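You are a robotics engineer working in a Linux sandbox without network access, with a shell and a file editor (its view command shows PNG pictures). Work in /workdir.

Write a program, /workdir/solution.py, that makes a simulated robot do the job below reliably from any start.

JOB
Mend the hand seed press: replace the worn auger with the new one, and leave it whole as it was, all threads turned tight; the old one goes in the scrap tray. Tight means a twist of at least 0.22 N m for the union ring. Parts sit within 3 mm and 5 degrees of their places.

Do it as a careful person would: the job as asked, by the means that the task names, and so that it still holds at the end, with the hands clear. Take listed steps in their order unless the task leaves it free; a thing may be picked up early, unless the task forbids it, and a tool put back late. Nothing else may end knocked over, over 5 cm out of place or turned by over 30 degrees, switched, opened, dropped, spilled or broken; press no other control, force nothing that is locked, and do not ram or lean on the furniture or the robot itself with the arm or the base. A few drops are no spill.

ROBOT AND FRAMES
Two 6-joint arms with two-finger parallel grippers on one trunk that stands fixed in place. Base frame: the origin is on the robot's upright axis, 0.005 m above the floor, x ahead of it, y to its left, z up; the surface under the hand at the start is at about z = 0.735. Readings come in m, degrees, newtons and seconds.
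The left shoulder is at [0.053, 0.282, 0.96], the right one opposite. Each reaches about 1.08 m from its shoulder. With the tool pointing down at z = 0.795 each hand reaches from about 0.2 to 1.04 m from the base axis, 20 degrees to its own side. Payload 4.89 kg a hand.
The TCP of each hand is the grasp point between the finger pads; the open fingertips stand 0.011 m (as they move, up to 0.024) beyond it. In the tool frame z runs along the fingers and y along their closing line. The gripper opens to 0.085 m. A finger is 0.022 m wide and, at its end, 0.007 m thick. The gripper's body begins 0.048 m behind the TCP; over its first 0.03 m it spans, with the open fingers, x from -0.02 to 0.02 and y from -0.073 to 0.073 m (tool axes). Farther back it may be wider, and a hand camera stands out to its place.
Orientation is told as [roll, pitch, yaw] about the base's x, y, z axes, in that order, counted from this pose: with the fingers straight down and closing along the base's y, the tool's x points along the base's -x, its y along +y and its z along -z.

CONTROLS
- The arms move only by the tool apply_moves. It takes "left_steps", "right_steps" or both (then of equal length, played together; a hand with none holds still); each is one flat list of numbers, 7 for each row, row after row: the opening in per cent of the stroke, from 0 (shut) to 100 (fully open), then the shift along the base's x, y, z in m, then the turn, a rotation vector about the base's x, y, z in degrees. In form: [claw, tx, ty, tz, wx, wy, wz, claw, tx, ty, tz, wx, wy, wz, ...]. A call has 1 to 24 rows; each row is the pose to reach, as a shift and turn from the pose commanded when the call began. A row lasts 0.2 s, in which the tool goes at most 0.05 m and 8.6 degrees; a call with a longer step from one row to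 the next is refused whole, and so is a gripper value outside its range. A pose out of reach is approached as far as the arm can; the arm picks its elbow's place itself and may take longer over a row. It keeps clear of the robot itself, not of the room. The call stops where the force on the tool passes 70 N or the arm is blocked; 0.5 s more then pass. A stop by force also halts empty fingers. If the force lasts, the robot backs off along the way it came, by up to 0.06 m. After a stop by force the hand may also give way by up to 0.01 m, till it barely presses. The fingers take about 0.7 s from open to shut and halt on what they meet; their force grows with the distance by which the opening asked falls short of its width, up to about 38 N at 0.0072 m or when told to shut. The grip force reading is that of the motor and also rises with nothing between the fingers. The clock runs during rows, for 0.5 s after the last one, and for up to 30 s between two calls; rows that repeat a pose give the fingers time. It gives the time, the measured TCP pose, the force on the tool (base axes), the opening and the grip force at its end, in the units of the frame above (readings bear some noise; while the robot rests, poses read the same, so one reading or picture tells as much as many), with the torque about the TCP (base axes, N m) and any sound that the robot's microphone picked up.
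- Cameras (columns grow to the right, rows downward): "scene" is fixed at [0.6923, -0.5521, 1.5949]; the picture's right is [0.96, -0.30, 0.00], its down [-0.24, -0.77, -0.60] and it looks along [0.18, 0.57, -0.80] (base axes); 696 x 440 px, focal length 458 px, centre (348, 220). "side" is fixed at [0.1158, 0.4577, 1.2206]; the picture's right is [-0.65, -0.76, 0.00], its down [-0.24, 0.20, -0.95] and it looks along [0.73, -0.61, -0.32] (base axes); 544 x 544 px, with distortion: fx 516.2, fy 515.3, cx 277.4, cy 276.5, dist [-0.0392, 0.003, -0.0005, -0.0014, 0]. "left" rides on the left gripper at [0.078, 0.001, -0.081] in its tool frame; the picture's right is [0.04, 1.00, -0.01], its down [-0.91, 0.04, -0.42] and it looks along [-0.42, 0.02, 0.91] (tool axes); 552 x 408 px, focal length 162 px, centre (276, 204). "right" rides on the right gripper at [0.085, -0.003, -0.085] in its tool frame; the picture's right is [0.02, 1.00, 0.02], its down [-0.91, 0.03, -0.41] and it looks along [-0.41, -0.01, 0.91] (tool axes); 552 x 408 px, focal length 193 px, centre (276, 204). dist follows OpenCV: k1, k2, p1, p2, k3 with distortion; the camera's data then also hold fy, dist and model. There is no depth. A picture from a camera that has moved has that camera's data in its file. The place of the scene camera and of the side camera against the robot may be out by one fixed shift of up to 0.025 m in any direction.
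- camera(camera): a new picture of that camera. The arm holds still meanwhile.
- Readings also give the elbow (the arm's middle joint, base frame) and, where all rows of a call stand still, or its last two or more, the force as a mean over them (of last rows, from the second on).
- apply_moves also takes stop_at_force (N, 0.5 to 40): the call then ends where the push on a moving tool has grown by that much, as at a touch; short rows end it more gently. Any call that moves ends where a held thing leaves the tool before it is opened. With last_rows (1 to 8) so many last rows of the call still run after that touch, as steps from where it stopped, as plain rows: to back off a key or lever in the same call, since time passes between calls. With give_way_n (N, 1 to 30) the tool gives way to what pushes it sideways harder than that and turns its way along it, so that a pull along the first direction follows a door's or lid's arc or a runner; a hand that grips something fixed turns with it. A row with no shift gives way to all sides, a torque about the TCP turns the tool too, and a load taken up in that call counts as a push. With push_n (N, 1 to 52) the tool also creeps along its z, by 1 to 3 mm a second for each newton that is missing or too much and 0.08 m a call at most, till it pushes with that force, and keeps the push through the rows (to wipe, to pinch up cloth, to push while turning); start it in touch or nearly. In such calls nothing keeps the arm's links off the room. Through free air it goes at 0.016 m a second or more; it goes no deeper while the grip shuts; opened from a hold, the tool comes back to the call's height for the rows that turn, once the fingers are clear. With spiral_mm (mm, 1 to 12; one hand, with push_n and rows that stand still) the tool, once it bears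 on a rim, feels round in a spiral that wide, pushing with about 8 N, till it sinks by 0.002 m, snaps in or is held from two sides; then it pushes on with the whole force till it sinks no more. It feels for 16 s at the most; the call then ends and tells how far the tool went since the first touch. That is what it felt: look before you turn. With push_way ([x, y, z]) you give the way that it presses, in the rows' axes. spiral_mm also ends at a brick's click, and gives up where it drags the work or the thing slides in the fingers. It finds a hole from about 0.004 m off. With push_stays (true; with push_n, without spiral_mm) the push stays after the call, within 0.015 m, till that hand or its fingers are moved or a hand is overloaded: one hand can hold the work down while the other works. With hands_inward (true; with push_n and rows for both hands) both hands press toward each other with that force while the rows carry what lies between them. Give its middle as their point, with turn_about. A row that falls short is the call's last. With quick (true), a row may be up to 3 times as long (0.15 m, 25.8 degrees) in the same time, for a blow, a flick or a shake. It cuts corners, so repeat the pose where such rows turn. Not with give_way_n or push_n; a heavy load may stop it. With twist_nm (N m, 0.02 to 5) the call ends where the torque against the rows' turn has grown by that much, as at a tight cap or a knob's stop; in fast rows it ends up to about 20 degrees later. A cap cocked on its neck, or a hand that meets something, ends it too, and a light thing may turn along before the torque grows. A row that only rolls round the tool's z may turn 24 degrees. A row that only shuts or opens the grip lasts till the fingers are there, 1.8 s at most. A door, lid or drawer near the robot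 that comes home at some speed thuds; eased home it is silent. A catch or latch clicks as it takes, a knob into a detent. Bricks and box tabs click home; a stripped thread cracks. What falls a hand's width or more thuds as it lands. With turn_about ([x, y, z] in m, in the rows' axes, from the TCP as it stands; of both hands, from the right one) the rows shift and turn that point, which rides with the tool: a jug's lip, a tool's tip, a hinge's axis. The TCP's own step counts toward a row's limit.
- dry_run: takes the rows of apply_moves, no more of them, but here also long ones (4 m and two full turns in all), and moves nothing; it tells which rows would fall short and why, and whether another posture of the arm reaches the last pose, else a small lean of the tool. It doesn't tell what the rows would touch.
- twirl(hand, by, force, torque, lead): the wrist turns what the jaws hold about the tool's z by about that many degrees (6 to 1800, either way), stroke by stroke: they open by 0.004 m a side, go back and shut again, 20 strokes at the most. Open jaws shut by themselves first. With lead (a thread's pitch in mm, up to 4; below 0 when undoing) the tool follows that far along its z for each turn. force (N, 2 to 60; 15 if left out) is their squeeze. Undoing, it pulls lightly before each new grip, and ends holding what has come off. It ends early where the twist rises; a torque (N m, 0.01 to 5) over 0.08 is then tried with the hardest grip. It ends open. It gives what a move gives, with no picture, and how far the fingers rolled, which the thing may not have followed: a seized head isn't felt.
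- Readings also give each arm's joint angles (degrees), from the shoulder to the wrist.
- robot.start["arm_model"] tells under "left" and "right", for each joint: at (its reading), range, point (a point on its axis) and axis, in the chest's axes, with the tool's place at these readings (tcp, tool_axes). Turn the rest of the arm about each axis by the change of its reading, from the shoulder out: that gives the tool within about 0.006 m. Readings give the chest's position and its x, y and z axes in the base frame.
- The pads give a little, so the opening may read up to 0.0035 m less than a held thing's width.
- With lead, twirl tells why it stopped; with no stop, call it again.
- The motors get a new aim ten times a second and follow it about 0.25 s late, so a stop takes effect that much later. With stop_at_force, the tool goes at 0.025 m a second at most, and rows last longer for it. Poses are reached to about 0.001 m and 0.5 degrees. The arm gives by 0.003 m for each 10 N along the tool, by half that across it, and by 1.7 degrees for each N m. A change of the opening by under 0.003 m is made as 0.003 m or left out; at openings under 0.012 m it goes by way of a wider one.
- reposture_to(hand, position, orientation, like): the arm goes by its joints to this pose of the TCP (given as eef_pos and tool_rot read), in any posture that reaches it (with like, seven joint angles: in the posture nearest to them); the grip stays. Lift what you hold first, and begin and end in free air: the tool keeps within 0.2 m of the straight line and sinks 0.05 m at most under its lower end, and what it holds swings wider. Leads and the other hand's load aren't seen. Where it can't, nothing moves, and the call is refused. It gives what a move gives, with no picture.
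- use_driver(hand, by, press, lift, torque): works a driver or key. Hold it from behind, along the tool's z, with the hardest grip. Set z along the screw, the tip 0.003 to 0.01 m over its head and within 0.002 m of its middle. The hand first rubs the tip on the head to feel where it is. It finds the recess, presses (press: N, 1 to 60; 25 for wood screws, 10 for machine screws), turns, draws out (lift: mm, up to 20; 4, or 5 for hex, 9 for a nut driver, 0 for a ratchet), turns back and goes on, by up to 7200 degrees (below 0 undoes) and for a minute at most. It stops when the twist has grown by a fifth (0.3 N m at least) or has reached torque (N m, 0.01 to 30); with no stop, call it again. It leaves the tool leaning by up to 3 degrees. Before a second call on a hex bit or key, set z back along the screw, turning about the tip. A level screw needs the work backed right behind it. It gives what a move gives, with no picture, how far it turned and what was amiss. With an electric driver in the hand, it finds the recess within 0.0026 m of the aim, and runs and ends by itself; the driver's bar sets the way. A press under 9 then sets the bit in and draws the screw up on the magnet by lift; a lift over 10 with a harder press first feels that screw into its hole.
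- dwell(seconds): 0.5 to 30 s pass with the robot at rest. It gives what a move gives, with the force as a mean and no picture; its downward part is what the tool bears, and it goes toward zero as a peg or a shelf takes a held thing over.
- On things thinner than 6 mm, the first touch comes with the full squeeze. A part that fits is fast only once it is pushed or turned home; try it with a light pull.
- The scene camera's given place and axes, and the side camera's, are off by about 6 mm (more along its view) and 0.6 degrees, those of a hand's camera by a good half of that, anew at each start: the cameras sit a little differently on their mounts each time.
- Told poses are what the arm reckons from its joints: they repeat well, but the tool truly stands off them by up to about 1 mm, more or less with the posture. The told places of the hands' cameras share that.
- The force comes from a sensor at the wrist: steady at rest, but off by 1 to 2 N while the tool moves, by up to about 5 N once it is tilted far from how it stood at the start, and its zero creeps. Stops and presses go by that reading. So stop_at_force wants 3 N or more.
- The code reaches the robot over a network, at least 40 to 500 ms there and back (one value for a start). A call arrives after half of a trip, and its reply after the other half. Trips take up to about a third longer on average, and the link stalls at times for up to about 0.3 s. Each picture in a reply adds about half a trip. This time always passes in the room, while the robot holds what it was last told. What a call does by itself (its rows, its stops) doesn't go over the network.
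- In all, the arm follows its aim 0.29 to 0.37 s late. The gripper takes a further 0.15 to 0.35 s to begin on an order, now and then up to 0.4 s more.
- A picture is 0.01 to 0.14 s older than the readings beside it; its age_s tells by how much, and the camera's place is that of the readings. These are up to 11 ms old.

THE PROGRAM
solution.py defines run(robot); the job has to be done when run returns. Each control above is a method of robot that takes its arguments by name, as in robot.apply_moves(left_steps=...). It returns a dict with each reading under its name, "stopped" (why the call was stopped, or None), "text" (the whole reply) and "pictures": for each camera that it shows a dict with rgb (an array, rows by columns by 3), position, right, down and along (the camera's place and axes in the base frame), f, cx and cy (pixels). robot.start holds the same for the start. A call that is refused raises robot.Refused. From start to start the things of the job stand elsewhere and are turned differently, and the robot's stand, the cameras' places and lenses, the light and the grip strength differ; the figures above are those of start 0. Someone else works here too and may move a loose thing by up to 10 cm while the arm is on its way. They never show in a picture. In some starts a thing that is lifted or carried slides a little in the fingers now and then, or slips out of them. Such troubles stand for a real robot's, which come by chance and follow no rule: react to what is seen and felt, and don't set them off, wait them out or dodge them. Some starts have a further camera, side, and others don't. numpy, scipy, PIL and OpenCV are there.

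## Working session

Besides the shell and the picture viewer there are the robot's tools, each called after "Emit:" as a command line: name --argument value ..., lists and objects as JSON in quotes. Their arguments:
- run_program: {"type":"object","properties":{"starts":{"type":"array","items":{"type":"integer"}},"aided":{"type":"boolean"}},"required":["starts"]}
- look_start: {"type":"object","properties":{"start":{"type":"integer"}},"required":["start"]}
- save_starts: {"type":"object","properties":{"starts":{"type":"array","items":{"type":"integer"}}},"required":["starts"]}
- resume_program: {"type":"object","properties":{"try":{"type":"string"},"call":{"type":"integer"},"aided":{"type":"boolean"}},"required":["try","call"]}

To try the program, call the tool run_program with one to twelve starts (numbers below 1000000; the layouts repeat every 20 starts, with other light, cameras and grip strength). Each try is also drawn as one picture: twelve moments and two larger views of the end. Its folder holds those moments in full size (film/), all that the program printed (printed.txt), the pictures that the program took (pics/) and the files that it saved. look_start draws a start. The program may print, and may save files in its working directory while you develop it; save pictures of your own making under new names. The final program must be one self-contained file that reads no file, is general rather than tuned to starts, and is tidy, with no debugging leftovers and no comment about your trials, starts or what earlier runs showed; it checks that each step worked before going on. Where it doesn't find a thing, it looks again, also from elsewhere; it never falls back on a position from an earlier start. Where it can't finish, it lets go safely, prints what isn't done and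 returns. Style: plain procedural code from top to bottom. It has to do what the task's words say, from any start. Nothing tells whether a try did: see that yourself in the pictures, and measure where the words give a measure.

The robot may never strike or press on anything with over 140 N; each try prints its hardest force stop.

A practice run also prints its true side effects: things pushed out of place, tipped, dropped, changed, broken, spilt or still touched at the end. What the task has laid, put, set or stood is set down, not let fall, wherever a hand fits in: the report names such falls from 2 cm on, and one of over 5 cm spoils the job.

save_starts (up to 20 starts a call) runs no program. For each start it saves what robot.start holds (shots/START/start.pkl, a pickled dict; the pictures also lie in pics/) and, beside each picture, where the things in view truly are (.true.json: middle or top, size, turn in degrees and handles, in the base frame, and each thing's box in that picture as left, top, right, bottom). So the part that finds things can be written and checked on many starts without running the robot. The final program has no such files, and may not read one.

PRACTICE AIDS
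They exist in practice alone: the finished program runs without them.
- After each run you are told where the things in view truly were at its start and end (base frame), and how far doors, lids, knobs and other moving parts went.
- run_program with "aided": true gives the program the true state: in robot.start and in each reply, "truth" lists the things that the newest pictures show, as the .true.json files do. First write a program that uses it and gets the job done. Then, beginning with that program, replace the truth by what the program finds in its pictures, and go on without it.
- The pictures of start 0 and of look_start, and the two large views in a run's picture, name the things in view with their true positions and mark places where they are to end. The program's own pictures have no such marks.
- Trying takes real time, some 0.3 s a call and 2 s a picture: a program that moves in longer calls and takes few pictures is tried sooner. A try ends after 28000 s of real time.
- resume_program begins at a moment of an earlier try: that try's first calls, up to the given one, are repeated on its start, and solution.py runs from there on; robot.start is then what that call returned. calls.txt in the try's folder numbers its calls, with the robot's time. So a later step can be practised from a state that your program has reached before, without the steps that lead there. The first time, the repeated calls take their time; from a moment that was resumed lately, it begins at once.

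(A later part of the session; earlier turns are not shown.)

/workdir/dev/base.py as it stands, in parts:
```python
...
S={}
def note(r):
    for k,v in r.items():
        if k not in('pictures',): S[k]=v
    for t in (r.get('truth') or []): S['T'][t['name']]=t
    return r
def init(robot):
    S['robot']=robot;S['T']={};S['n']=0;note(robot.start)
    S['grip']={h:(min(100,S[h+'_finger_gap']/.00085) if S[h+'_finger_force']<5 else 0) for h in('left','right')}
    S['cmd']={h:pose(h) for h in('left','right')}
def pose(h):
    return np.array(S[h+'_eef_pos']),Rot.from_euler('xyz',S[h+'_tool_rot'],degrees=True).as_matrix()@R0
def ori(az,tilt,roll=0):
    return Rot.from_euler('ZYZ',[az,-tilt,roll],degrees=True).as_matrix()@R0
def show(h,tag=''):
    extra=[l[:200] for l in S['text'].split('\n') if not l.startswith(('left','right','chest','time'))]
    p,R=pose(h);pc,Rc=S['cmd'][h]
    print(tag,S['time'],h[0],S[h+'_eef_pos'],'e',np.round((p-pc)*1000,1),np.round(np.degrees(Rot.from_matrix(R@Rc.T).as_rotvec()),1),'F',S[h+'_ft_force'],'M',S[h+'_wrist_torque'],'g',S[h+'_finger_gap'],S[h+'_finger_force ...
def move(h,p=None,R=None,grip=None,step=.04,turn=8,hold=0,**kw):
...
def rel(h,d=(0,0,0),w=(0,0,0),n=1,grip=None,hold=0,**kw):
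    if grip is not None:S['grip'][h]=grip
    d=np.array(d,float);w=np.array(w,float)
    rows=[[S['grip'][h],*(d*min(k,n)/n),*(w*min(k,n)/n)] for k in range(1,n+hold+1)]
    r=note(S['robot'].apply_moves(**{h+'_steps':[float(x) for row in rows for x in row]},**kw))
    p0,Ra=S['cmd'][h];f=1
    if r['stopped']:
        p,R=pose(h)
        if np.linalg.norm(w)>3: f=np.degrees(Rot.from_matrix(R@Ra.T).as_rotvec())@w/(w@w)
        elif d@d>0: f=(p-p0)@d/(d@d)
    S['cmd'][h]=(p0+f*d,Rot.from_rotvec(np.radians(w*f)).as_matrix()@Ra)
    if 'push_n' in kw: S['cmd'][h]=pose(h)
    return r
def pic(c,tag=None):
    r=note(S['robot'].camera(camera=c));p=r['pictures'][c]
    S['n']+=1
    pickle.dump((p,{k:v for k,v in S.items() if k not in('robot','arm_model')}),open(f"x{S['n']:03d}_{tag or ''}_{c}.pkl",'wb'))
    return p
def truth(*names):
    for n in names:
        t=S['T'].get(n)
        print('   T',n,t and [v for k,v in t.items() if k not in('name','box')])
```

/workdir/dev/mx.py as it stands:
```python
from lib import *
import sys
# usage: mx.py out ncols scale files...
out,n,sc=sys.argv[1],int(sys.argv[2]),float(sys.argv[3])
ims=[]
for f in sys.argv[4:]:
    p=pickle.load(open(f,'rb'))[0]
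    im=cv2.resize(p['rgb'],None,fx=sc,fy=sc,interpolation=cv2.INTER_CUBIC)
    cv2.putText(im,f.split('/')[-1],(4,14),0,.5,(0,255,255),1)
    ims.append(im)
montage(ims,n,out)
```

View /workdir/dev/a.png

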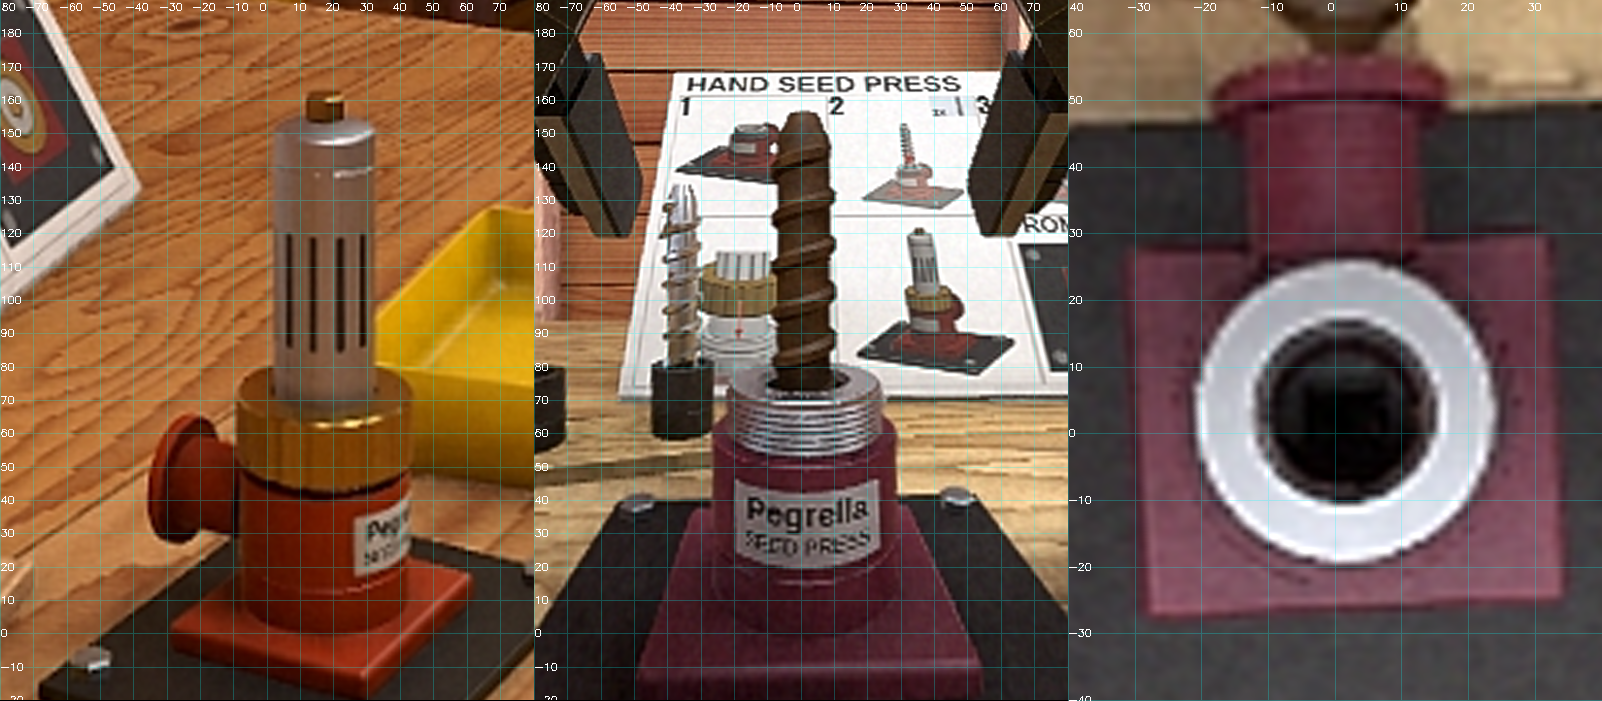

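```bash
cd /workdir && python3 - <<'E'
s=open('dev/base.py').read()
s=s.replace("if 'push_n' in kw: S['cmd'][h]=pose(h)","if 'push_n' in kw or 'now the measured' in (r['stopped'] or ''): S['cmd'][h]=pose(h)\n    if any(k in r['text'] for k in ('sound','heard','thud','left the','leaves','blocked','short')): show(h,'!!')")
s=s.replace("extra=[l[:200] for l","extra=[l[:260].replace('the force on the tool changed by as much as was asked; the commanded pose now lies on the row\\'s line, as far along as the tool got','F').replace('the torque grew by the amount asked; the commanded pose is now the measured one','M') for l")
open('dev/base.py','w').write(s)
E
cat > dev/e6.py <<'E'
Z=np.array([0,0,1.])
PARK={'left':[.5,.42,1.05],'right':[.45,-.5,1.05]}
def radial(h,p):
    return np.degrees(np.arctan2(p[1]-(.28 if h=='left' else -.28),p[0]-.06))
def held(h,name,tag):
    pic(h,tag);t=S['T'].get(name)
    if t: print('   H',tag,S['time'],name,np.round((np.array(t['centre'])-pose(h)[0])*1000),t['tilt'],t['yaw'],'gap',S[h+'_finger_gap'],S[h+'_finger_force'],S[h+'_ft_force'])
    if S[h+'_finger_gap']<.01:
        print('LOST',name);note(S['robot'].dwell(seconds=3));pic('scene');print(S['T']);raise StopIteration
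def arc(h,c,ang,dz,n,hold=0,**kw):
    p0,Ra=S['cmd'][h];rows=[]
    for k in range(1,n+hold+1):
        f=min(k,n)/n;Q=Rot.from_rotvec(Z*np.radians(ang*f)).as_matrix()
        rows+=[S['grip'][h],*(Q@(p0-c)+c-p0+Z*dz*f),0,0,ang*f]
    r=note(S['robot'].apply_moves(**{h+'_steps':[float(x) for x in rows]},**kw))
    S['cmd'][h]=pose(h) if r['stopped'] or 'push_n' in kw else (Q@(p0-c)+c+Z*dz,Q@Ra)
    return r
def run(robot):
    try: job(robot)
    except StopIteration: pass
def job(robot):
    init(robot);T=S['T']
    c=np.array(T['union ring']['centre']);s=T['new auger']['size'][2]/.134;z0=c[2]-.072*s;c[2]=z0
    a=np.array(T['new auger']['centre'])
    move('left',PARK['left'],ori(0,0))
    h='right'
    move(h,[.66,-.08,1.05],ori(0,0),hold=1);pic(h,'survey');pic('scene','survey')
    rr=radial(h,c)
    for az,t in((-75,35),(-30,15),(15,42),(70,35)):
        move(h,[c[0],c[1],.97],ori(rr+az,t),hold=1);show(h,'orb');pic(h,'orbit')
    aaz=np.degrees(np.arctan2(c[1]-a[1],c[0]-a[0]))
    lo=max(-10,aaz+63);hi=max(85,lo+50)
    op=(.057*s+.012)/.085*100
    def ringpose(az,z):
        R=ori(az,53);return c+Z*z-.008*R[:,2],R
    zr=.072*s+.005
    p,R=ringpose((lo+hi)/2,zr)
    move(h,p-.12*R[:,2]+Z*.06,R);move(h,p-.07*R[:,2],R,hold=1);pic(h,'ringpre');move(h,p,R,step=.02,grip=op,hold=1);pic(h,'ringat');show(h,'at')
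    turned=0
    while turned<2000:
        az=pose(h)[1][:,2];az=np.degrees(np.arctan2(az[1],az[0]))
        arc(h,c,lo-az,0,int(abs(lo-az)/8)+1)
        move(h,*ringpose(lo,zr));rel(h,grip=0)
        dz=.002*s*(hi-lo)/360
        arc(h,c,hi-lo,dz,int((hi-lo)/8)+1);zr+=dz;turned+=hi-lo
        if turned<200:show(h,'stroke')
        if turned>900:
            zz=pose(h)[0][2];rel(h,d=Z*.004,n=3,hold=1);up=pose(h)[0][2]-zz;show(h,f'pull {turned:.0f} {up:.4f}')
            rel(h,d=-Z*.004,n=3)
            if up>.0025: break
        rel(h,grip=op)
    rel(h,grip=op);pic(h,'ringfree');truth('union ring','new auger','scrap')
    arc(h,c,(lo-hi)/2,0,7);p,R=S['cmd'][h];move(h,p-.07*R[:,2],R)
    azb=max(rr,lo);Rb=ori(azb,30);pb=c+Z*(.178*s-.040)-.003*Rb[:,2]
    move(h,pb-.06*ori(azb,70)[:,2],Rb);move(h,pb,Rb,hold=1);pic(h,'barrelopen');rel(h,grip=0);show(h,'bgrip');held(h,'press barrel','bgrip')
    rel(h,d=Z*.02,n=6,stop_at_force=15);show(h,'blift');held(h,'press barrel','b1')
    move(h,pb+Z*.115,step=.015);held(h,'press barrel','b2')
    move(h,PARK[h]);held(h,'press barrel','bpark')
    h='left'
    rl=radial(h,c)
    for az,t in((-70,35),(-15,42),(30,15),(75,35)):
        move(h,[c[0],c[1],.95],ori(rl+az,t),hold=1);show(h,'orb');pic(h,'orbitL')
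    truth('worn auger','new auger','scrap')
    azw=max(rl,aaz+58);Rw=ori(azw,55);pw=c+Z*(.073*s+.024)-.008*Rw[:,2]
    move(h,pw-.1*Rw[:,2]+Z*.06,Rw,grip=60);move(h,pw-.05*Rw[:,2],Rw);move(h,pw,Rw,hold=1);pic(h,'wopen');show(h,'wopen');rel(h,grip=0);show(h,'wgrip');held(h,'worn auger','wgrip')
    rel(h,d=Z*.02,n=6,stop_at_force=15);show(h,'wlift');held(h,'worn auger','w1')
    move(h,pw+Z*.17,step=.02);held(h,'worn auger','w2');pic('scene');truth('scrap')
    t=np.array(T['scrap']['top']);ty=T['scrap']['yaw']
    ty=ty if ty>-100 else ty+180
    Rt=ori(ty,-35);u=np.array([np.cos(np.radians(ty)),np.sin(np.radians(ty)),0])
    pt=t+u*(.024-.011*s)-.008*Rt[:,2]
    move(h,[pt[0],pt[1],.95],ori(ty/2,10));move(h,pt+Z*.13,Rt,hold=1);show(h,'overtray');held(h,'worn auger','w3');truth('scrap')
    t2=np.array(T['scrap']['top']);pt+=t2-t
    move(h,pt+Z*.05,Rt,hold=1);held(h,'worn auger','w4');truth('scrap')
    rel(h,d=-Z*.05,n=16,stop_at_force=4);show(h,'wdown');held(h,'worn auger','w5')
    rel(h,grip=45);rel(h,d=Z*.12,n=5);pic(h,'laid');truth('worn auger','scrap','new auger')
    move(h,[.62,.1,1.0],ori(0,10));pic(h,'surveyL');pic('scene');truth('new auger')
    a=np.array(T['new auger']['centre']);ra=radial(h,a)
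    for az,t in((70,35),(25,25),(-20,42),(-65,35)):
        move(h,[a[0],a[1],.94],ori(ra+az,t),hold=1);show(h,'orb');pic(h,'orbitA')
    truth('new auger')
    for k in range(3):
        a=np.array(T['new auger']['centre']);Rn=ori(ra,30);pn=a+Z*(.067*s-.036)-.003*Rn[:,2]
        move(h,pn+Z*.08,Rn,grip=70,hold=1);pic(h,'npre')
        if np.linalg.norm(a-T['new auger']['centre'])>.002:print('MOVED');truth('new auger','auger holder');continue
        move(h,pn,Rn,step=.02,hold=1);pic(h,'nopen');truth('new auger');break
    show(h,'nopen');rel(h,grip=0);show(h,'ngrip');held(h,'new auger','ngrip')
    rel(h,d=Z*.02,n=6,stop_at_force=15);show(h,'nlift');held(h,'new auger','n1')
    move(h,pn+Z*.10,step=.02);held(h,'new auger','n2')
    R=ori(rl-45,30);p=c+Z*(.151*s-.036)-.003*R[:,2]
    move(h,p+Z*.09,R,hold=1);held(h,'new auger','n3')
    move(h,p+Z*.065,R,hold=1);held(h,'new auger','n4')
    rel(h,d=-Z*.07,n=20,stop_at_force=4);show(h,'ndown');held(h,'new auger','n5');truth('new auger');print('seat z',p[2])
    rel(h,d=-Z*.0015,hold=1);show(h,'preload')
    for k in range(5):
        r=arc(h,c,22,0,10,twist_nm=.15);show(h,'nturn');pic(h,'nturn');truth('new auger')
        if r['stopped']:break
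    rel(h,d=-Z*.02,n=10,stop_at_force=8);show(h,'nseat');held(h,'new auger','n6')
    rel(h,grip=70);pic(h,'nin');truth('new auger')
    rel(h,d=Z*.09,n=4);move(h,PARK[h],ori(0,0))
    h='right'
    held(h,'press barrel','bpark2')
    move(h,pb+Z*.125,Rb,hold=1);held(h,'press barrel','b3')
    move(h,pb+Z*.095,Rb,hold=1);held(h,'press barrel','b4')
    rel(h,d=-Z*.1,n=24,stop_at_force=7);show(h,'bdown');print('bz',pb[2]);held(h,'press barrel','b5')
    rel(h,grip=op);pic(h,'bin');truth('press barrel','union ring')
    move(h,pb-.06*ori(azb,70)[:,2],Rb)
    zr=.080*s+.005
    p,R=ringpose((lo+hi)/2,zr)
    move(h,p-.07*R[:,2],R);move(h,p,R,step=.02)
    turned=0
    while turned<2000:
        az=pose(h)[1][:,2];az=np.degrees(np.arctan2(az[1],az[0]))
        arc(h,c,hi-az,0,int(abs(hi-az)/8)+1)
        move(h,*ringpose(hi,zr));rel(h,grip=0)
        dz=.002*s*(hi-lo)/360
        r=arc(h,c,lo-hi,-dz-.0005,int((hi-lo)/5)+1,twist_nm=.3);zr-=dz;turned+=hi-lo
        if r['stopped']:show(h,f'tight {turned}');break
        rel(h,grip=op)
    rel(h,grip=op);pic(h,'ringtight');truth('union ring')
    az=pose(h)[1][:,2];az=np.degrees(np.arctan2(az[1],az[0]))
    arc(h,c,hi-10-az,0,int(abs(hi-10-az)/8)+1);move(h,*ringpose(hi-10,zr),hold=4);show(h,'zero');rel(h,grip=0);rel(h,hold=3);show(h,'gripped')
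    for k in range(8):
        arc(h,c,-1.5,0,2,hold=4);show(h,'t')
        if S[h+'_wrist_torque'][2]<-.6:break
    rel(h,grip=op);pic(h,'ringtight');truth('union ring')
    p,R=S['cmd'][h];move(h,p-.1*R[:,2]);move(h,PARK[h]);pic('scene')
E
cat dev/base.py dev/e6.py > solution.py
```

```text
(no output)
```

Emit:
run_program --starts '[0]' --aided true

```text
start 0: the program ran to its end; ended at 215 s after 135 calls; force stops 0; side effects: sp barrel is still touched; picture: runs/008_start0/film.png
truly, at the start (base frame, m): new auger middle [0.795, 0.256, 0.818], turned -170.0 degrees; press barrel middle [0.774, 0.044, 0.869], turned -89.0 degrees; union ring middle [0.774, 0.044, 0.812], turned -89.0 degrees; scrap top [0.703, -0.181, 0.739], turned -119.0 degrees; scrap tray middle [0.703, -0.181, 0.751], turned -119.0 degrees
truly, at the end (base frame, m): new auger middle [0.795, 0.255, 0.818], turned -172.0 degrees; press barrel middle [0.452, -0.5, 1.032], turned -88.0 degrees; union ring middle [0.452, -0.499, 0.975], turned 134.0 degrees; worn auger middle [0.692, -0.174, 0.751], turned -29.0 degrees; scrap top [0.703, -0.182, 0.739], turned -119.0 degrees; auger holder middle [0.77, 0.288, 0.76], turned -53.0 degrees; press leaflet middle [1.079, 0.07, 0.865], turned -69.0 degrees
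2555, 0.9403] e [-0.1 -0.5  0.3] [ 0.1 -0.   0.2] F [-1.1, -0.2, 1.0] M [-0.03, 0.05, 0.04] g 0.0384 0.0
orb 199.6 l [0.795, 0.2558, 0.9403] e [ 0.  -0.2  0.3] [-0.1  0.  -0.1] F [-1.2, -0.8, 0.2] M [0.04, -0.12, 0.1] g 0.0384 0.0
   T new auger [[0.795, 0.256, 0.818], [0.024, 0.024, 0.143], -170.0, 0, [0.747, 0.89]]
   T new auger [[0.795, 0.256, 0.818], [0.024, 0.024, 0.143], -170.0, 0, [0.747, 0.89]]
nopen 204.6 l [0.7934, 0.2557, 0.8559] e [-0.1 -0.3 -0.2] [-0.1  0.  -0.2] F [-0.3, 0.2, 0.5] M [-0.09, 0.06, -0.05] g 0.0596 0.0 taken
ngrip 206.6 l [0.7937, 0.2556, 0.8562] e [ 0.2 -0.4  0.1] [-0.1 -0.1 -0.2] F [-0.2, 0.6, 0.9] M [-0.08, 0.04, -0.04] g 0.0232 38.0
   H ngrip 206.6 new auger [  1.   0. -38.] 0 -170.0 gap 0.0232 38.0 [-0.2, 0.6, 0.9]
nlift 208.7 l [0.7938, 0.2561, 0.876] e [ 0.3  0.1 -0.1] [-0.1  0.  -0.2] F [-0.3, 0.4, -3.3] M [-0.11, -0.01, -0.05] g 0.0232 37.9
   H n1 208.7 new auger [  1.  -0. -38.] 0 -170.0 gap 0.0232 37.9 [-0.3, 0.4, -3.3]
!! 210.4 l [0.7936, 0.2559, 0.9558] e [0. 0. 0.] [0. 0. 0.] F [-0.6, 0.3, 0.1] M [-0.1, -0.03, -0.04] g 0.0 30.2 stopped in row 4 (left hand): the held thing left the tool; the commanded pose is now the measured one
   H n2 210.4 new auger [   2.   -1. -138.] 1 -172.0 gap 0.0 30.2 [-0.6, 0.3, 0.1]
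LOST new auger
{'new auger': {'name': 'new auger', 'centre': [0.795, 0.255, 0.818], 'size': [0.024, 0.024, 0.143], 'yaw': -172.0, 'tilt': 0, 'foot_top_z': [0.747, 0.89]}, 'press barrel': {'name': 'press barrel', 'centre': [0.452, -0.5, 1.032], 'size': [0.046, 0.046, 0.113], 'yaw': -88.0, 'tilt': 0, 'foot_top_z': [0.975, 1.089]}, 'union ring': {'name': 'union ring', 'centre': [0.452, -0.499, 0.975], 'size': [0.061, 0.061, 0.023], 'yaw': 134.0, 'tilt': 0, 'foot_top_z': [0.964, 0.987]}, 'scrap': {'name': 'scrap', 'top': [0.703, -0.182, 0.739], 'size': [0.176, 0.114], 'yaw': -119.0}, 'scrap tray': {'name': 'scrap tray', 'centre': [0.703, -0.182, 0.751], 'size': [0.182, 0.12, 0.033], 'yaw': -119.0, 'tilt': 0, 'foot_top_z': [0.735, 0.768]}, 'auger holder': {'name': 'auger holder', 'centre': [0.77, 0.288, 0.76], 'size': [0.151, 0.065, 0.049], 'yaw': -53.0, 'tilt': 0, 'foot_top_z': [0.735, 0.784]}, 'press leaflet': {'name': 'press leaflet', 'centre': [1.079, 0.07, 0.865], 'size': [0.413, 0.189, 0.261], 'yaw': -69.0, 'tilt': 0, 'foot_top_z': [0.735, 0.996]}, 'worn auger': {'name': 'worn auger', 'centre': [0.692, -0.174, 0.751], 'size': [0.024, 0.024, 0.143], 'yaw': -29.0, 'tilt': 90, 'foot_top_z': [0.734, 0.767]}}
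```

```bash
cd /workdir && cut -c1-250 runs/007*/printed.txt | head -n -10
```

```text
cut: 'runs/007*/printed.txt': No such file or directory
```

```bash
cd /workdir && cut -c1-200 runs/008*/printed.txt | head -n -12 | grep -v '^orb'; python3 dev/mx.py dev/a.png 4 0.8 runs/008*/x*_{ringat,bgrip,bpark,w2,w4,laid,npre,n1}_*; ls runs/008*/*.pkl | wc -l
```

```text
at 20.7 r [0.7682, 0.0402, 0.8218] e [-0.7  0.1 -0. ] [ 0.2  0.2 -0. ] F [1.2, -0.2, 0.2] M [-0.01, -0.02, 0.04] g 0.0731 0.1 taken
stroke 29.2 r [0.7732, 0.0389, 0.8223] e [-0.2  1.3 -0.1] [ 0.3 -0.1 -0.2] F [1.9, 2.7, 0.1] M [-0.01, -0.17, 0.19] g 0.0596 36.9
stroke 39.7 r [0.7732, 0.0395, 0.8228] e [-0.2  1.9 -0.1] [-0.1 -0.1 -0.1] F [1.5, 3.1, 0.7] M [0.16, 0.0, 0.1] g 0.0591 36.9
pull 950 0.0030 127.6 r [0.7734, 0.0383, 0.8308] e [-0.   0.7 -0.6] [ 0.   0.4 -0.1] F [0.5, 1.9, -4.1] M [0.06, 0.03, 0.11] g 0.0605 37.5
   T union ring [[0.775, 0.044, 0.817], [0.061, 0.061, 0.023], 134.0, 0, [0.806, 0.829]]
   T new auger [[0.795, 0.256, 0.818], [0.024, 0.024, 0.143], -170.0, 0, [0.747, 0.89]]
   T scrap [[0.703, -0.181, 0.739], [0.176, 0.114], -119.0]
bgrip 139.3 r [0.7721, 0.0437, 0.888] e [-0.5  0.3  0.3] [-0.2 -0.1 -0. ] F [0.0, -0.7, 0.8] M [0.03, -0.01, 0.01] g 0.0353 37.0
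   H bgrip 139.3 press barrel [  3.   0. -19.] 0 -89.0 gap 0.0353 37.0 [0.0, -0.7, 0.8]
blift 141.5 r [0.7728, 0.0431, 0.9079] e [ 0.2 -0.3  0.2] [-0.   0.1 -0. ] F [-0.8, 0.1, -6.0] M [0.01, -0.12, -0.07] g 0.0353 36.8
   H b1 141.5 press barrel [  2.   1. -19.] 0 -89.0 gap 0.0353 36.8 [-0.8, 0.1, -6.0]
   H b2 143.9 press barrel [  2.   0. -19.] 0 -89.0 gap 0.0353 37.2 [1.1, 0.0, -6.5]
   H bpark 148.1 press barrel [  3.   0. -18.] 0 -89.0 gap 0.0353 36.9 [0.3, 0.0, -6.2]
   T worn auger [[0.774, 0.045, 0.825], [0.024, 0.024, 0.143], -89.0, 0, [0.753, 0.896]]
   T new auger [[0.795, 0.256, 0.818], [0.024, 0.024, 0.143], -170.0, 0, [0.747, 0.89]]
   T scrap [[0.703, -0.181, 0.739], [0.176, 0.114], -119.0]
wopen 165.3 l [0.7675, 0.046, 0.8417] e [-0.3 -0.1  0. ] [-0.1  0.  -0.2] F [-1.2, -0.2, 1.0] M [-0.06, 0.08, 0.01] g 0.0512 0.1 taken
wgrip 167.6 l [0.7677, 0.0459, 0.8413] e [-0.1 -0.2 -0.4] [ 0.  -0.  -0.1] F [-0.7, 0.6, 1.0] M [-0.02, 0.06, 0.03] g 0.0232 38.2
   H wgrip 167.6 worn auger [  6.  -2. -16.] 0 -89.0 gap 0.0232 38.2 [-0.7, 0.6, 1.0]
wlift 169.8 l [0.768, 0.0455, 0.8617] e [ 0.2 -0.6  0. ] [-0.1  0.1 -0.2] F [-1.1, -0.3, -2.1] M [-0.04, 0.11, 0.0] g 0.0232 37.9
   H w1 169.8 worn auger [  6.  -2. -17.] 0 -89.0 gap 0.0232 37.9 [-1.1, -0.3, -2.1]
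   H w2 172.4 worn auger [  6.  -2. -17.] 0 -89.0 gap 0.0232 38.2 [-1.0, -0.2, -2.1]
   T scrap [[0.703, -0.181, 0.739], [0.176, 0.114], -119.0]
overtray 177.8 l [0.7117, -0.1662, 0.8756] e [0.5 0.1 0. ] [0.  0.1 0.2] F [-0.2, -1.1, -2.9] M [0.18, -0.08, -0.03] g 0.0232 38.2
   H w3 177.8 worn auger [ -8. -15.  -7.] 90 -29.0 gap 0.0232 38.2 [-0.2, -1.1, -2.9]
   T scrap [[0.703, -0.181, 0.739], [0.176, 0.114], -119.0]
   H w4 179.4 worn auger [ -8. -14.  -7.] 90 -29.0 gap 0.0232 37.5 [-0.3, -0.4, -2.7]
   T scrap [[0.703, -0.181, 0.739], [0.176, 0.114], -119.0]
wdown 182.7 l [0.7109, -0.167, 0.7647] e [-0.3 -0.7  0. ] [0.1 0.  0.2] F [0.0, 0.0, -2.6] M [0.05, -0.07, -0.01] g 0.0232 37.7 stopped in row 12 (left hand): F
   H w5 182.7 worn auger [ -8. -14.  -7.] 90 -29.0 gap 0.0232 37.7 [0.0, 0.0, -2.6]
   T worn auger [[0.692, -0.174, 0.751], [0.024, 0.024, 0.143], -29.0, 90, [0.734, 0.767]]
   T scrap [[0.703, -0.182, 0.739], [0.176, 0.114], -119.0]
   T new auger [[0.795, 0.256, 0.818], [0.024, 0.024, 0.143], -170.0, 0, [0.747, 0.89]]
   T new auger [[0.795, 0.256, 0.818], [0.024, 0.024, 0.143], -170.0, 0, [0.747, 0.89]]
39
```

View /workdir/dev/a.png

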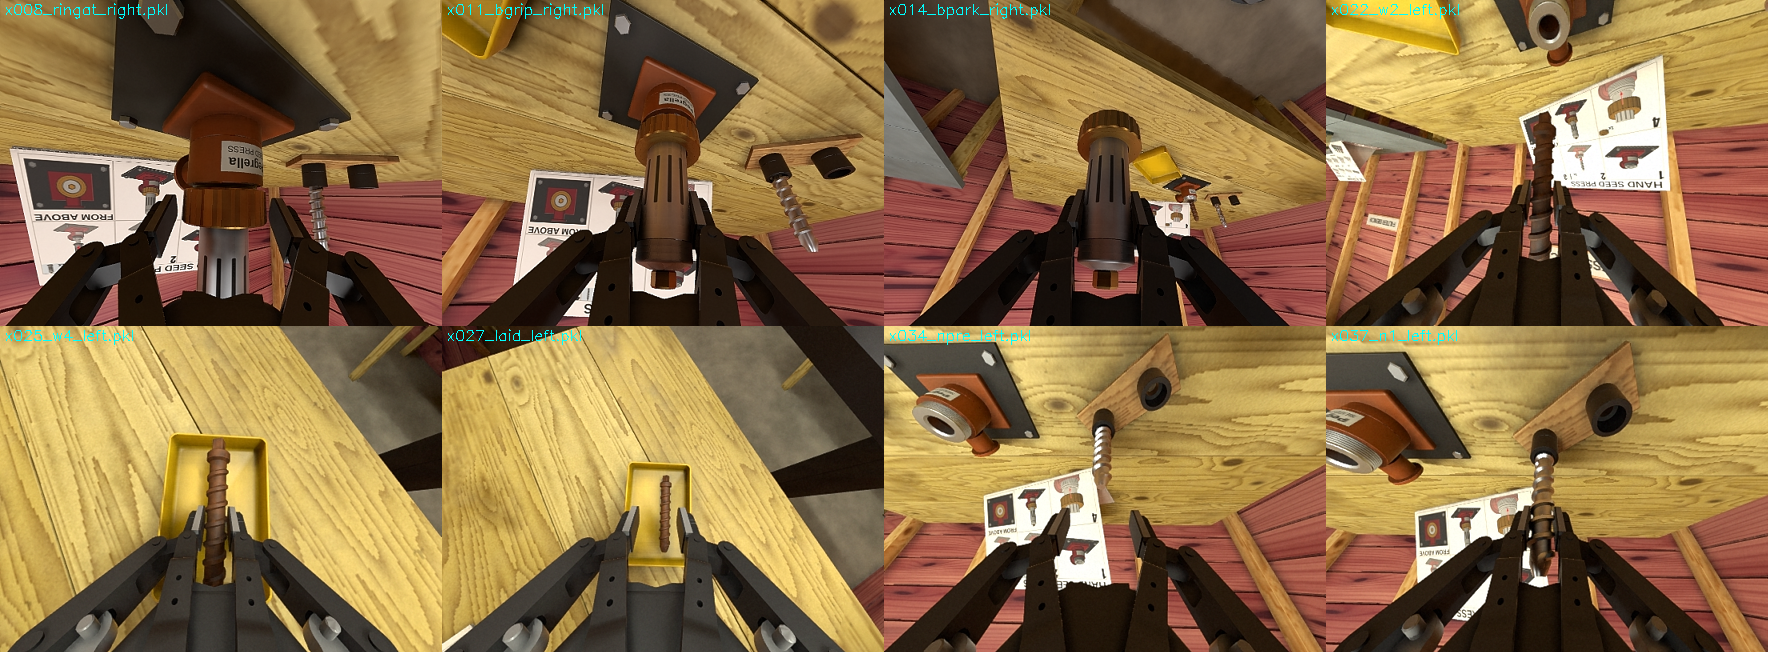

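```bash
cd /workdir && python3 - <<'E'
s=open('dev/e6.py').read()
s=s.replace("if turned>900:","if turned>450:")
s=s.replace("move(h,[.62,.1,1.0],ori(0,10));","move(h,[.62,.1,1.0],ori(0,10),grip=100);")
i=s.index("    for k in range(3):\n        a=np.array(T['new auger']");j=s.index("    rel(h,d=-Z*.07,n=20")
body=s[i:j]
body="    for attempt in range(3):\n      try:\n"+''.join('    '+l+'\n' for l in body.rstrip('\n').split('\n'))+"""        break
      except StopIteration:
        truth('new auger')
        if T['new auger']['tilt']>10:
            a=np.array(T['new auger']['centre']);ra=radial(h,a)
            move(h,[.62,.1,1.0],ori(0,10),grip=100);pic(h,'lostL')
            for az,t in((70,35),(25,25),(-20,42),(-65,35)):
                move(h,[a[0],a[1],.94],ori(ra+az,t),hold=1);pic(h,'lostorbit')
            raise
"""
s=s[:i]+body+s[j:]
s=s.replace("pic('scene');print(S['T']);raise","pic('scene');truth(*S['T']);raise")
s=s.replace("""    try: job(robot)
    except StopIteration: pass""","""    out=sys.stdout;sys.stdout=open('log.txt','w',buffering=1)
    try: job(robot)
    except StopIteration: pass
    finally: sys.stdout=out""")
open('dev/e6.py','w').write(s)
E
cat dev/base.py dev/e6.py > solution.py; python3 -m py_compile solution.py
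```

```text
(no output)
```

Emit:
run_program --starts '[20,2,3,4,5,6,7,8]' --aided true

```text
start 20: the program ran to its end; ended at 433 s after 246 calls; force stops 0; side effects: none; picture: runs/009_start20/film.png
truly, at the start (base frame, m): new auger middle [0.795, 0.256, 0.818], turned -170.0 degrees; press barrel middle [0.774, 0.044, 0.869], turned -89.0 degrees; union ring middle [0.774, 0.044, 0.812], turned -89.0 degrees; scrap top [0.703, -0.181, 0.739], turned -119.0 degrees; auger holder middle [0.77, 0.288, 0.76], turned -53.0 degrees
truly, at the end (base frame, m): new auger middle [0.775, 0.044, 0.825], turned -88.0 degrees; press barrel middle [0.775, 0.044, 0.869], turned -88.0 degrees; union ring middle [0.774, 0.044, 0.812], turned -79.0 degrees; worn auger middle [0.707, -0.183, 0.751], turned -29.0 degrees; scrap top [0.703, -0.181, 0.739], turned -119.0 degrees; auger holder middle [0.77, 0.288, 0.76], turned -53.0 degrees

start 2: the program ran to its end; ended at 355 s after 185 calls; force stops 0; side effects: sp barrel is still touched; picture: runs/009_start2/film.png
truly, at the start (base frame, m): new auger middle [0.666, 0.093, 0.814], turned 7.0 degrees; press barrel middle [0.77, -0.031, 0.862], turned -90.0 degrees; union ring middle [0.77, -0.031, 0.808], turned -90.0 degrees; scrap top [0.732, -0.277, 0.738], turned -72.0 degrees
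truly, at the end (base frame, m): new auger middle [0.666, 0.093, 0.814], turned 7.0 degrees; press barrel middle [0.451, -0.499, 1.033], turned -90.0 degrees; union ring middle [0.451, -0.498, 0.979], turned -177.0 degrees; worn auger middle [0.71, -0.299, 0.749], turned -142.0 degrees; scrap top [0.735, -0.277, 0.738], turned -71.0 degrees; auger holder middle [0.662, 0.131, 0.758], turned -85.0 degrees; press leaflet middle [1.014, -0.032, 0.867], turned -103.0 degrees; scrap tray middle [0.735, -0.277, 0.751], turned -71.0 degrees

start 3: the program ran to its end; ended at 249 s after 168 calls; force stops 0; side effects: sp barrel is still touched; sp holder is still touched; picture: runs/009_start3/film.png
truly, at the start (base frame, m): new auger middle [0.829, 0.149, 0.827], turned 118.0 degrees; press barrel middle [0.744, -0.066, 0.876], turned -94.0 degrees; union ring middle [0.744, -0.066, 0.821], turned -94.0 degrees; scrap top [0.71, -0.315, 0.749], turned -102.0 degrees
truly, at the end (base frame, m): new auger middle [0.83, 0.15, 0.827], turned 117.0 degrees; press barrel middle [0.452, -0.5, 1.032], turned -93.0 degrees; union ring middle [0.452, -0.5, 0.977], turned -130.0 degrees; worn auger middle [0.716, -0.264, 0.78], turned -13.0 degrees; scrap top [0.71, -0.315, 0.749], turned -102.0 degrees; auger holder middle [0.83, 0.19, 0.77], turned -91.0 degrees; press leaflet middle [1.049, -0.032, 0.869], turned -78.0 degrees; scrap tray middle [0.71, -0.315, 0.763], turned -102.0 degrees

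start 4: the program ran to its end; ended at 406 s after 223 calls; force stops 0; side effects: none; picture: runs/009_start4/film.png
truly, at the start (base frame, m): new auger middle [0.732, 0.18, 0.814], turned 171.0 degrees; press barrel middle [0.755, 0.045, 0.861], turned -89.0 degrees; union ring middle [0.755, 0.045, 0.808], turned -89.0 degrees; scrap top [0.659, -0.179, 0.74], turned -124.0 degrees; scrap tray middle [0.659, -0.179, 0.753], turned -124.0 degrees; auger holder middle [0.71, 0.211, 0.76], turned -54.0 degrees
truly, at the end (base frame, m): new auger middle [0.755, 0.045, 0.83], turned -108.0 degrees; press barrel middle [0.755, 0.046, 0.865], turned -102.0 degrees; union ring middle [0.755, 0.045, 0.812], turned -113.0 degrees; worn auger middle [0.669, -0.185, 0.751], turned -34.0 degrees; scrap top [0.659, -0.179, 0.74], turned -124.0 degrees; auger holder middle [0.71, 0.211, 0.76], turned -54.0 degrees

start 5: the program ran to its end; ended at 280 s after 175 calls; force stops 0; side effects: sp barrel is still touched; picture: runs/009_start5/film.png
truly, at the start (base frame, m): new auger middle [0.733, 0.172, 0.826], turned 38.0 degrees; press barrel middle [0.75, -0.039, 0.875], turned -94.0 degrees; union ring middle [0.75, -0.039, 0.821], turned -94.0 degrees; scrap top [0.66, -0.269, 0.751], turned -146.0 degrees; scrap tray middle [0.66, -0.269, 0.764], turned -146.0 degrees; auger holder middle [0.753, 0.178, 0.771], turned -117.0 degrees
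truly, at the end (base frame, m): new auger middle [0.801, 0.155, 0.765], turned -98.0 degrees; press barrel middle [0.451, -0.5, 1.033], turned -94.0 degrees; union ring middle [0.451, -0.5, 0.978], turned -35.0 degrees; worn auger middle [0.659, -0.252, 0.762], turned -71.0 degrees; scrap top [0.66, -0.269, 0.751], turned -146.0 degrees; auger holder middle [0.752, 0.177, 0.771], turned -116.0 degrees; press leaflet middle [1.007, -0.08, 0.873], turned -75.0 degrees; scrap tray middle [0.66, -0.269, 0.764], turned -146.0 degrees

start 6: the program ran to its end; ended at 247 s after 161 calls; force stops 0; side effects: sp barrel is still touched; picture: runs/009_start6/film.png
truly, at the start (base frame, m): new auger middle [0.926, 0.003, 0.812], turned 112.0 degrees; press barrel middle [0.793, -0.056, 0.856], turned -95.0 degrees; union ring middle [0.793, -0.056, 0.807], turned -95.0 degrees; scrap top [0.787, -0.275, 0.745], turned -87.0 degrees
truly, at the end (base frame, m): new auger middle [0.926, 0.003, 0.812], turned 112.0 degrees; press barrel middle [0.452, -0.499, 1.039], turned -95.0 degrees; union ring middle [0.452, -0.5, 0.99], turned 132.0 degrees; worn auger middle [0.766, -0.266, 0.756], turned 33.0 degrees; scrap top [0.789, -0.275, 0.745], turned -87.0 degrees; auger holder middle [0.907, 0.016, 0.762], turned -81.0 degrees; scrap tray middle [0.789, -0.275, 0.76], turned -87.0 degrees

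start 7: the program ran to its end; ended at 444 s after 246 calls; force stops 0; side effects: none; picture: runs/009_start7/film.png
truly, at the start (base frame, m): new auger middle [0.718, 0.144, 0.819], turned 138.0 degrees; press barrel middle [0.83, 0.112, 0.865], turned -85.0 degrees; union ring middle [0.83, 0.112, 0.814], turned -85.0 degrees; scrap top [0.751, -0.108, 0.748], turned -113.0 degrees; scrap tray middle [0.751, -0.108, 0.763], turned -113.0 degrees; auger holder middle [0.722, 0.181, 0.766], turned -96.0 degrees
truly, at the end (base frame, m): new auger middle [0.83, 0.112, 0.825], turned 99.0 degrees; press barrel middle [0.83, 0.112, 0.865], turned -86.0 degrees; union ring middle [0.83, 0.112, 0.818], turned 50.0 degrees; worn auger middle [0.75, -0.111, 0.759], turned -23.0 degrees; scrap top [0.751, -0.108, 0.748], turned -113.0 degrees; auger holder middle [0.722, 0.181, 0.766], turned -96.0 degrees

start 8: the program ran to its end; ended at 265 s after 175 calls; force stops 0; side effects: sp barrel is still touched; picture: runs/009_start8/film.png
truly, at the start (base frame, m): new auger middle [0.791, 0.159, 0.819], turned -87.0 degrees; press barrel middle [0.786, 0.027, 0.863], turned -83.0 degrees; union ring middle [0.786, 0.027, 0.814], turned -83.0 degrees; scrap top [0.825, -0.177, 0.75], turned -125.0 degrees
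truly, at the end (base frame, m): new auger middle [0.791, 0.159, 0.819], turned -87.0 degrees; press barrel middle [0.451, -0.5, 1.038], turned -83.0 degrees; union ring middle [0.451, -0.499, 0.988], turned -30.0 degrees; worn auger middle [0.844, -0.173, 0.761], turned 106.0 degrees; scrap top [0.825, -0.176, 0.75], turned -125.0 degrees; auger holder middle [0.768, 0.186, 0.768], turned -49.0 degrees; press leaflet middle [1.089, 0.062, 0.872], turned -75.0 degrees; scrap tray middle [0.825, -0.176, 0.764], turned -125.0 degrees
```

```bash
cd /workdir; for s in 20 2 3 4 5 6 7 8; do echo "=== $s  $(grep ^pull runs/009_start$s/log.txt | tail -2 | cut -c1-17 | tr '\n' ' ') $(grep ^tight runs/009_start$s/log.txt | cut -c1-12)"; grep -E '^(   H|!!|LOST|MOVED)' runs/009_start$s/log.txt | sed -E 's/ (press barrel|worn auger|new auger)//; s/gap ([0-9.]+) ([0-9.]+) .*/\1/; s/^!! ([0-9.]+) . (\[[^]]*\]).*g 0[.0-9]* [0-9.]+/!! \2/; s/; the commanded.*//; s/ +/ /g; s/^ H (\w+) [0-9.]+/\1/; s/\. / /g; s/\.\]/]/' | tr '\n' '|'; echo; done
```

```text
=== 20  pull 855 0.0000 1 pull 950 0.0041 1  tight 950 40
bgrip [ 3 0 -19] 0 -89.0 0.0352|b1 [ 3 -0 -19] 0 -89.0 0.0352|b2 [ 2 0 -20] 0 -89.0 0.0352|bpark [ 2 -0 -20] 0 -89.0 0.0352|wgrip [ 6 -2 -16] 0 -89.0 0.0232|w1 [ 6 -2 -17] 0 -89.0 0.0232|w2 [ 6 -2 -16] 0 -89.0 0.0232|w3 [ -8 -15 -6] 90 -29.0 0.0232|w4 [ -8 -15 -6] 90 -29.0 0.0232|w5 [ -9 -15 -6] 90 -29.0 0.0232|ngrip [ 1 -0 -39] 0 -170.0 0.0232|n1 [ 1 -0 -38] 0 -170.0 0.0232|n2 [ 1 -0 -38] 0 -170.0 0.0232|n3 [ 0 -0 -38] 0 129.0 0.0232|n4 [ 1 -0 -38] 0 129.0 0.0232|n5 [ 0 -1 -39] 0 129.0 0.0232|n6 [ 1 0 -38] 1 -122.0 0.0232|bpark2 [ 2 -0 -20] 0 -88.0 0.0352|b3 [ 2 -0 -20] 0 -88.0 0.0352|b4 [ 2 0 -19] 0 -88.0 0.0352|b5 [ 2 1 -19] 0 -88.0 0.0352|
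=== 2  pull 936 0.0000 2 pull 1008 0.0034   
bgrip [ 2 0 -16] 0 -90.0 0.0332|b1 [ 2 0 -17] 0 -90.0 0.0332|b2 [ 2 0 -18] 0 -90.0 0.0332|bpark [ 2 1 -16] 0 -90.0 0.0332|wgrip [ 6 1 -18] 0 -91.0 0.022|w1 [ 6 1 -18] 0 -91.0 0.022|w2 [ 6 1 -18] 0 -91.0 0.022|!! [0.7396, -0.2579, 0.9578]|!! [0.7398, -0.2566, 0.9556]|w3 [ -5 5 -18] 39 -128.0 0.022|w4 [ -5 4 -18] 39 -128.0 0.022|w5 [ -5 4 -18] 39 -128.0 0.022|!! [0.6397, 0.1347, 1.059]|ngrip [ 28 -42 -153] 0 7.0 0.0|LOST|ngrip [ 28 -42 -153] 0 7.0 0.0|LOST|ngrip [ 28 -42 -153] 0 7.0 0.0|LOST|n5 [ 27 -42 -83] 0 7.0 0.0|LOST|
=== 3  pull 950 0.0000 1 pull 1045 0.0042   
bgrip [ 2 0 -19] 0 -94.0 0.034|b1 [ 2 0 -19] 0 -94.0 0.034|b2 [ 2 1 -19] 0 -94.0 0.034|bpark [ 2 1 -19] 0 -93.0 0.034|wgrip [ 6 -4 -17] 0 -94.0 0.0228|w1 [ 6 -3 -17] 0 -94.0 0.0228|w2 [ 6 -4 -18] 0 -94.0 0.0228|!! [0.7187, -0.2471, 0.9649]|w3 [ -4 -15 -10] 81 -15.0 0.0228|w4 [ -4 -16 -11] 81 -15.0 0.0228|w5 [ -3 -15 -10] 80 -15.0 0.0228|ngrip [ -3 -51 -36] 0 118.0 0.0|LOST|ngrip [ -4 -51 -37] 0 117.0 0.0|LOST|ngrip [ -4 -52 -37] 0 117.0 0.0|LOST|n5 [ -4 -51 26] 0 117.0 0.0|LOST|
=== 4  pull 950 0.0000 1 pull 1045 0.0041   tight 380 37
bgrip [ 2 1 -14] 0 -89.0 0.0329|b1 [ 2 1 -14] 0 -89.0 0.0329|b2 [ 2 1 -14] 0 -89.0 0.0329|bpark [ 2 1 -15] 0 -89.0 0.0329|wgrip [ 7 -3 -17] 0 -89.0 0.0216|w1 [ 7 -3 -17] 0 -89.0 0.0216|w2 [ 7 -3 -17] 0 -89.0 0.0216|w3 [-10 -15 -7] 90 -34.0 0.0216|w4 [-10 -14 -7] 90 -34.0 0.0216|w5 [-10 -14 -7] 90 -34.0 0.0216|ngrip [ 1 -1 -33] 0 171.0 0.0221|n1 [ 2 -1 -33] 0 171.0 0.0221|n2 [ 1 -0 -32] 0 171.0 0.0221|n3 [ 1 -2 -33] 0 116.0 0.0221|n4 [ 1 -2 -33] 0 116.0 0.0221|n5 [ 0 -1 -32] 0 116.0 0.0221|n6 [ 1 1 -33] 1 -134.0 0.0221|bpark2 [ 2 1 -15] 0 -88.0 0.0329|b3 [ 2 2 -14] 0 -88.0 0.0329|b4 [ 2 1 -14] 0 -88.0 0.0329|b5 [ 2 1 -14] 0 -88.0 0.0329|
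=== 5  pull 1045 0.0001  pull 1140 0.0035   
bgrip [ 1 0 -16] 0 -94.0 0.0335|b1 [ 1 0 -16] 0 -94.0 0.0335|b2 [ 1 -0 -16] 0 -94.0 0.0335|bpark [ 1 -0 -17] 0 -94.0 0.0335|wgrip [ 6 -3 -17] 0 -94.0 0.0224|w1 [ 6 -3 -17] 0 -94.0 0.0224|w2 [ 5 -3 -18] 0 -94.0 0.0224|!! [0.674, -0.2579, 0.9482]|w3 [ -7 -2 -17] 46 -58.0 0.0224|w4 [ -7 -2 -17] 46 -58.0 0.0224|w5 [ -7 -3 -17] 46 -58.0 0.0224|!! [0.7134, 0.1617, 1.0104]|ngrip [ 20 10 -106] 0 38.0 0.0|LOST|ngrip [ 21 10 -106] 0 38.0 0.0|LOST|ngrip [ 21 10 -106] 0 38.0 0.0|LOST|n5 [ 88 -7 -97] 98 -98.0 0.0|LOST|
=== 6  pull 855 0.0000 1 pull 950 0.0034 1  
bgrip [ 2 1 -11] 0 -95.0 0.03|b1 [ 2 2 -11] 0 -95.0 0.03|b2 [ 2 2 -11] 0 -95.0 0.03|bpark [ 2 1 -11] 0 -95.0 0.03|wgrip [ 6 -3 -18] 0 -95.0 0.0201|w1 [ 6 -2 -17] 0 -95.0 0.0201|w2 [ 6 -3 -18] 0 -95.0 0.0201|!! [0.7865, -0.2387, 0.9618]|!! [0.7861, -0.2375, 0.9601]|w3 [ -3 3 -19] 35 -114.0 0.0201|w4 [ -3 4 -18] 35 -114.0 0.0201|w5 [ -3 4 -19] 35 -114.0 0.0201|!! [0.7201, 0.1231, 1.0593]|ngrip [ 208 -121 -147] 0 112.0 0.0|LOST|ngrip [ 208 -121 -147] 0 112.0 0.0|LOST|ngrip [ 208 -121 -147] 0 112.0 0.0|LOST|n5 [ 208 -121 -77] 0 112.0 0.0|LOST|
=== 7  pull 900 0.0000 2 pull 950 0.0027 2  tight 50.0 4
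!! [0.8142, 0.0947, 0.9763]|bgrip [ 1 1 -14] 0 -86.0 0.0313|b1 [ 2 2 -14] 0 -86.0 0.0313|b2 [ 2 2 -13] 0 -86.0 0.0313|bpark [ 1 1 -14] 0 -86.0 0.0313|wgrip [ 5 5 -18] 0 -84.0 0.0208|w1 [ 5 4 -18] 0 -84.0 0.0208|w2 [ 5 4 -18] 0 -84.0 0.0208|w3 [ -8 -18 -8] 92 -22.0 0.0208|w4 [ -7 -18 -8] 92 -22.0 0.0208|w5 [ -8 -18 -8] 92 -22.0 0.0208|ngrip [ 2 -0 -31] 0 138.0 0.0213|n1 [ 2 -1 -31] 0 138.0 0.0213|n2 [ 2 -0 -31] 0 138.0 0.0213|n3 [ 1 -2 -31] 0 93.0 0.0213|n4 [ 1 -2 -30] 0 93.0 0.0213|n5 [ 2 -2 -31] 1 93.0 0.0213|n6 [ 2 -2 -31] 0 99.0 0.0208|bpark2 [ 1 1 -14] 0 -86.0 0.0313|b3 [ 1 1 -14] 0 -86.0 0.0313|b4 [ 1 1 -15] 0 -86.0 0.0313|b5 [ 1 1 -14] 0 -86.0 0.0313|
=== 8  pull 1045 0.0000  pull 1140 0.0026   
bgrip [ 2 -0 -13] 0 -83.0 0.03|b1 [ 2 1 -13] 0 -83.0 0.03|b2 [ 3 -0 -13] 0 -83.0 0.03|bpark [ 2 1 -12] 0 -83.0 0.03|wgrip [ 6 -2 -19] 0 -83.0 0.0204|w1 [ 6 -2 -18] 0 -82.0 0.0204|w2 [ 6 -2 -19] 0 -82.0 0.0204|!! [0.8258, -0.132, 0.9587]|!! [0.8241, -0.1307, 0.9544]|w3 [ -6 -4 -18] 41 -47.0 0.0204|w4 [ -7 -5 -18] 41 -47.0 0.0204|w5 [ -7 -5 -18] 41 -47.0 0.0204|ngrip [ 13 -32 -96] 0 -87.0 0.0|LOST|ngrip [ 13 -32 -97] 0 -87.0 0.0|LOST|ngrip [ 13 -32 -97] 0 -87.0 0.0|LOST|n5 [ 13 -32 -31] 0 -87.0 0.0|LOST|
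```

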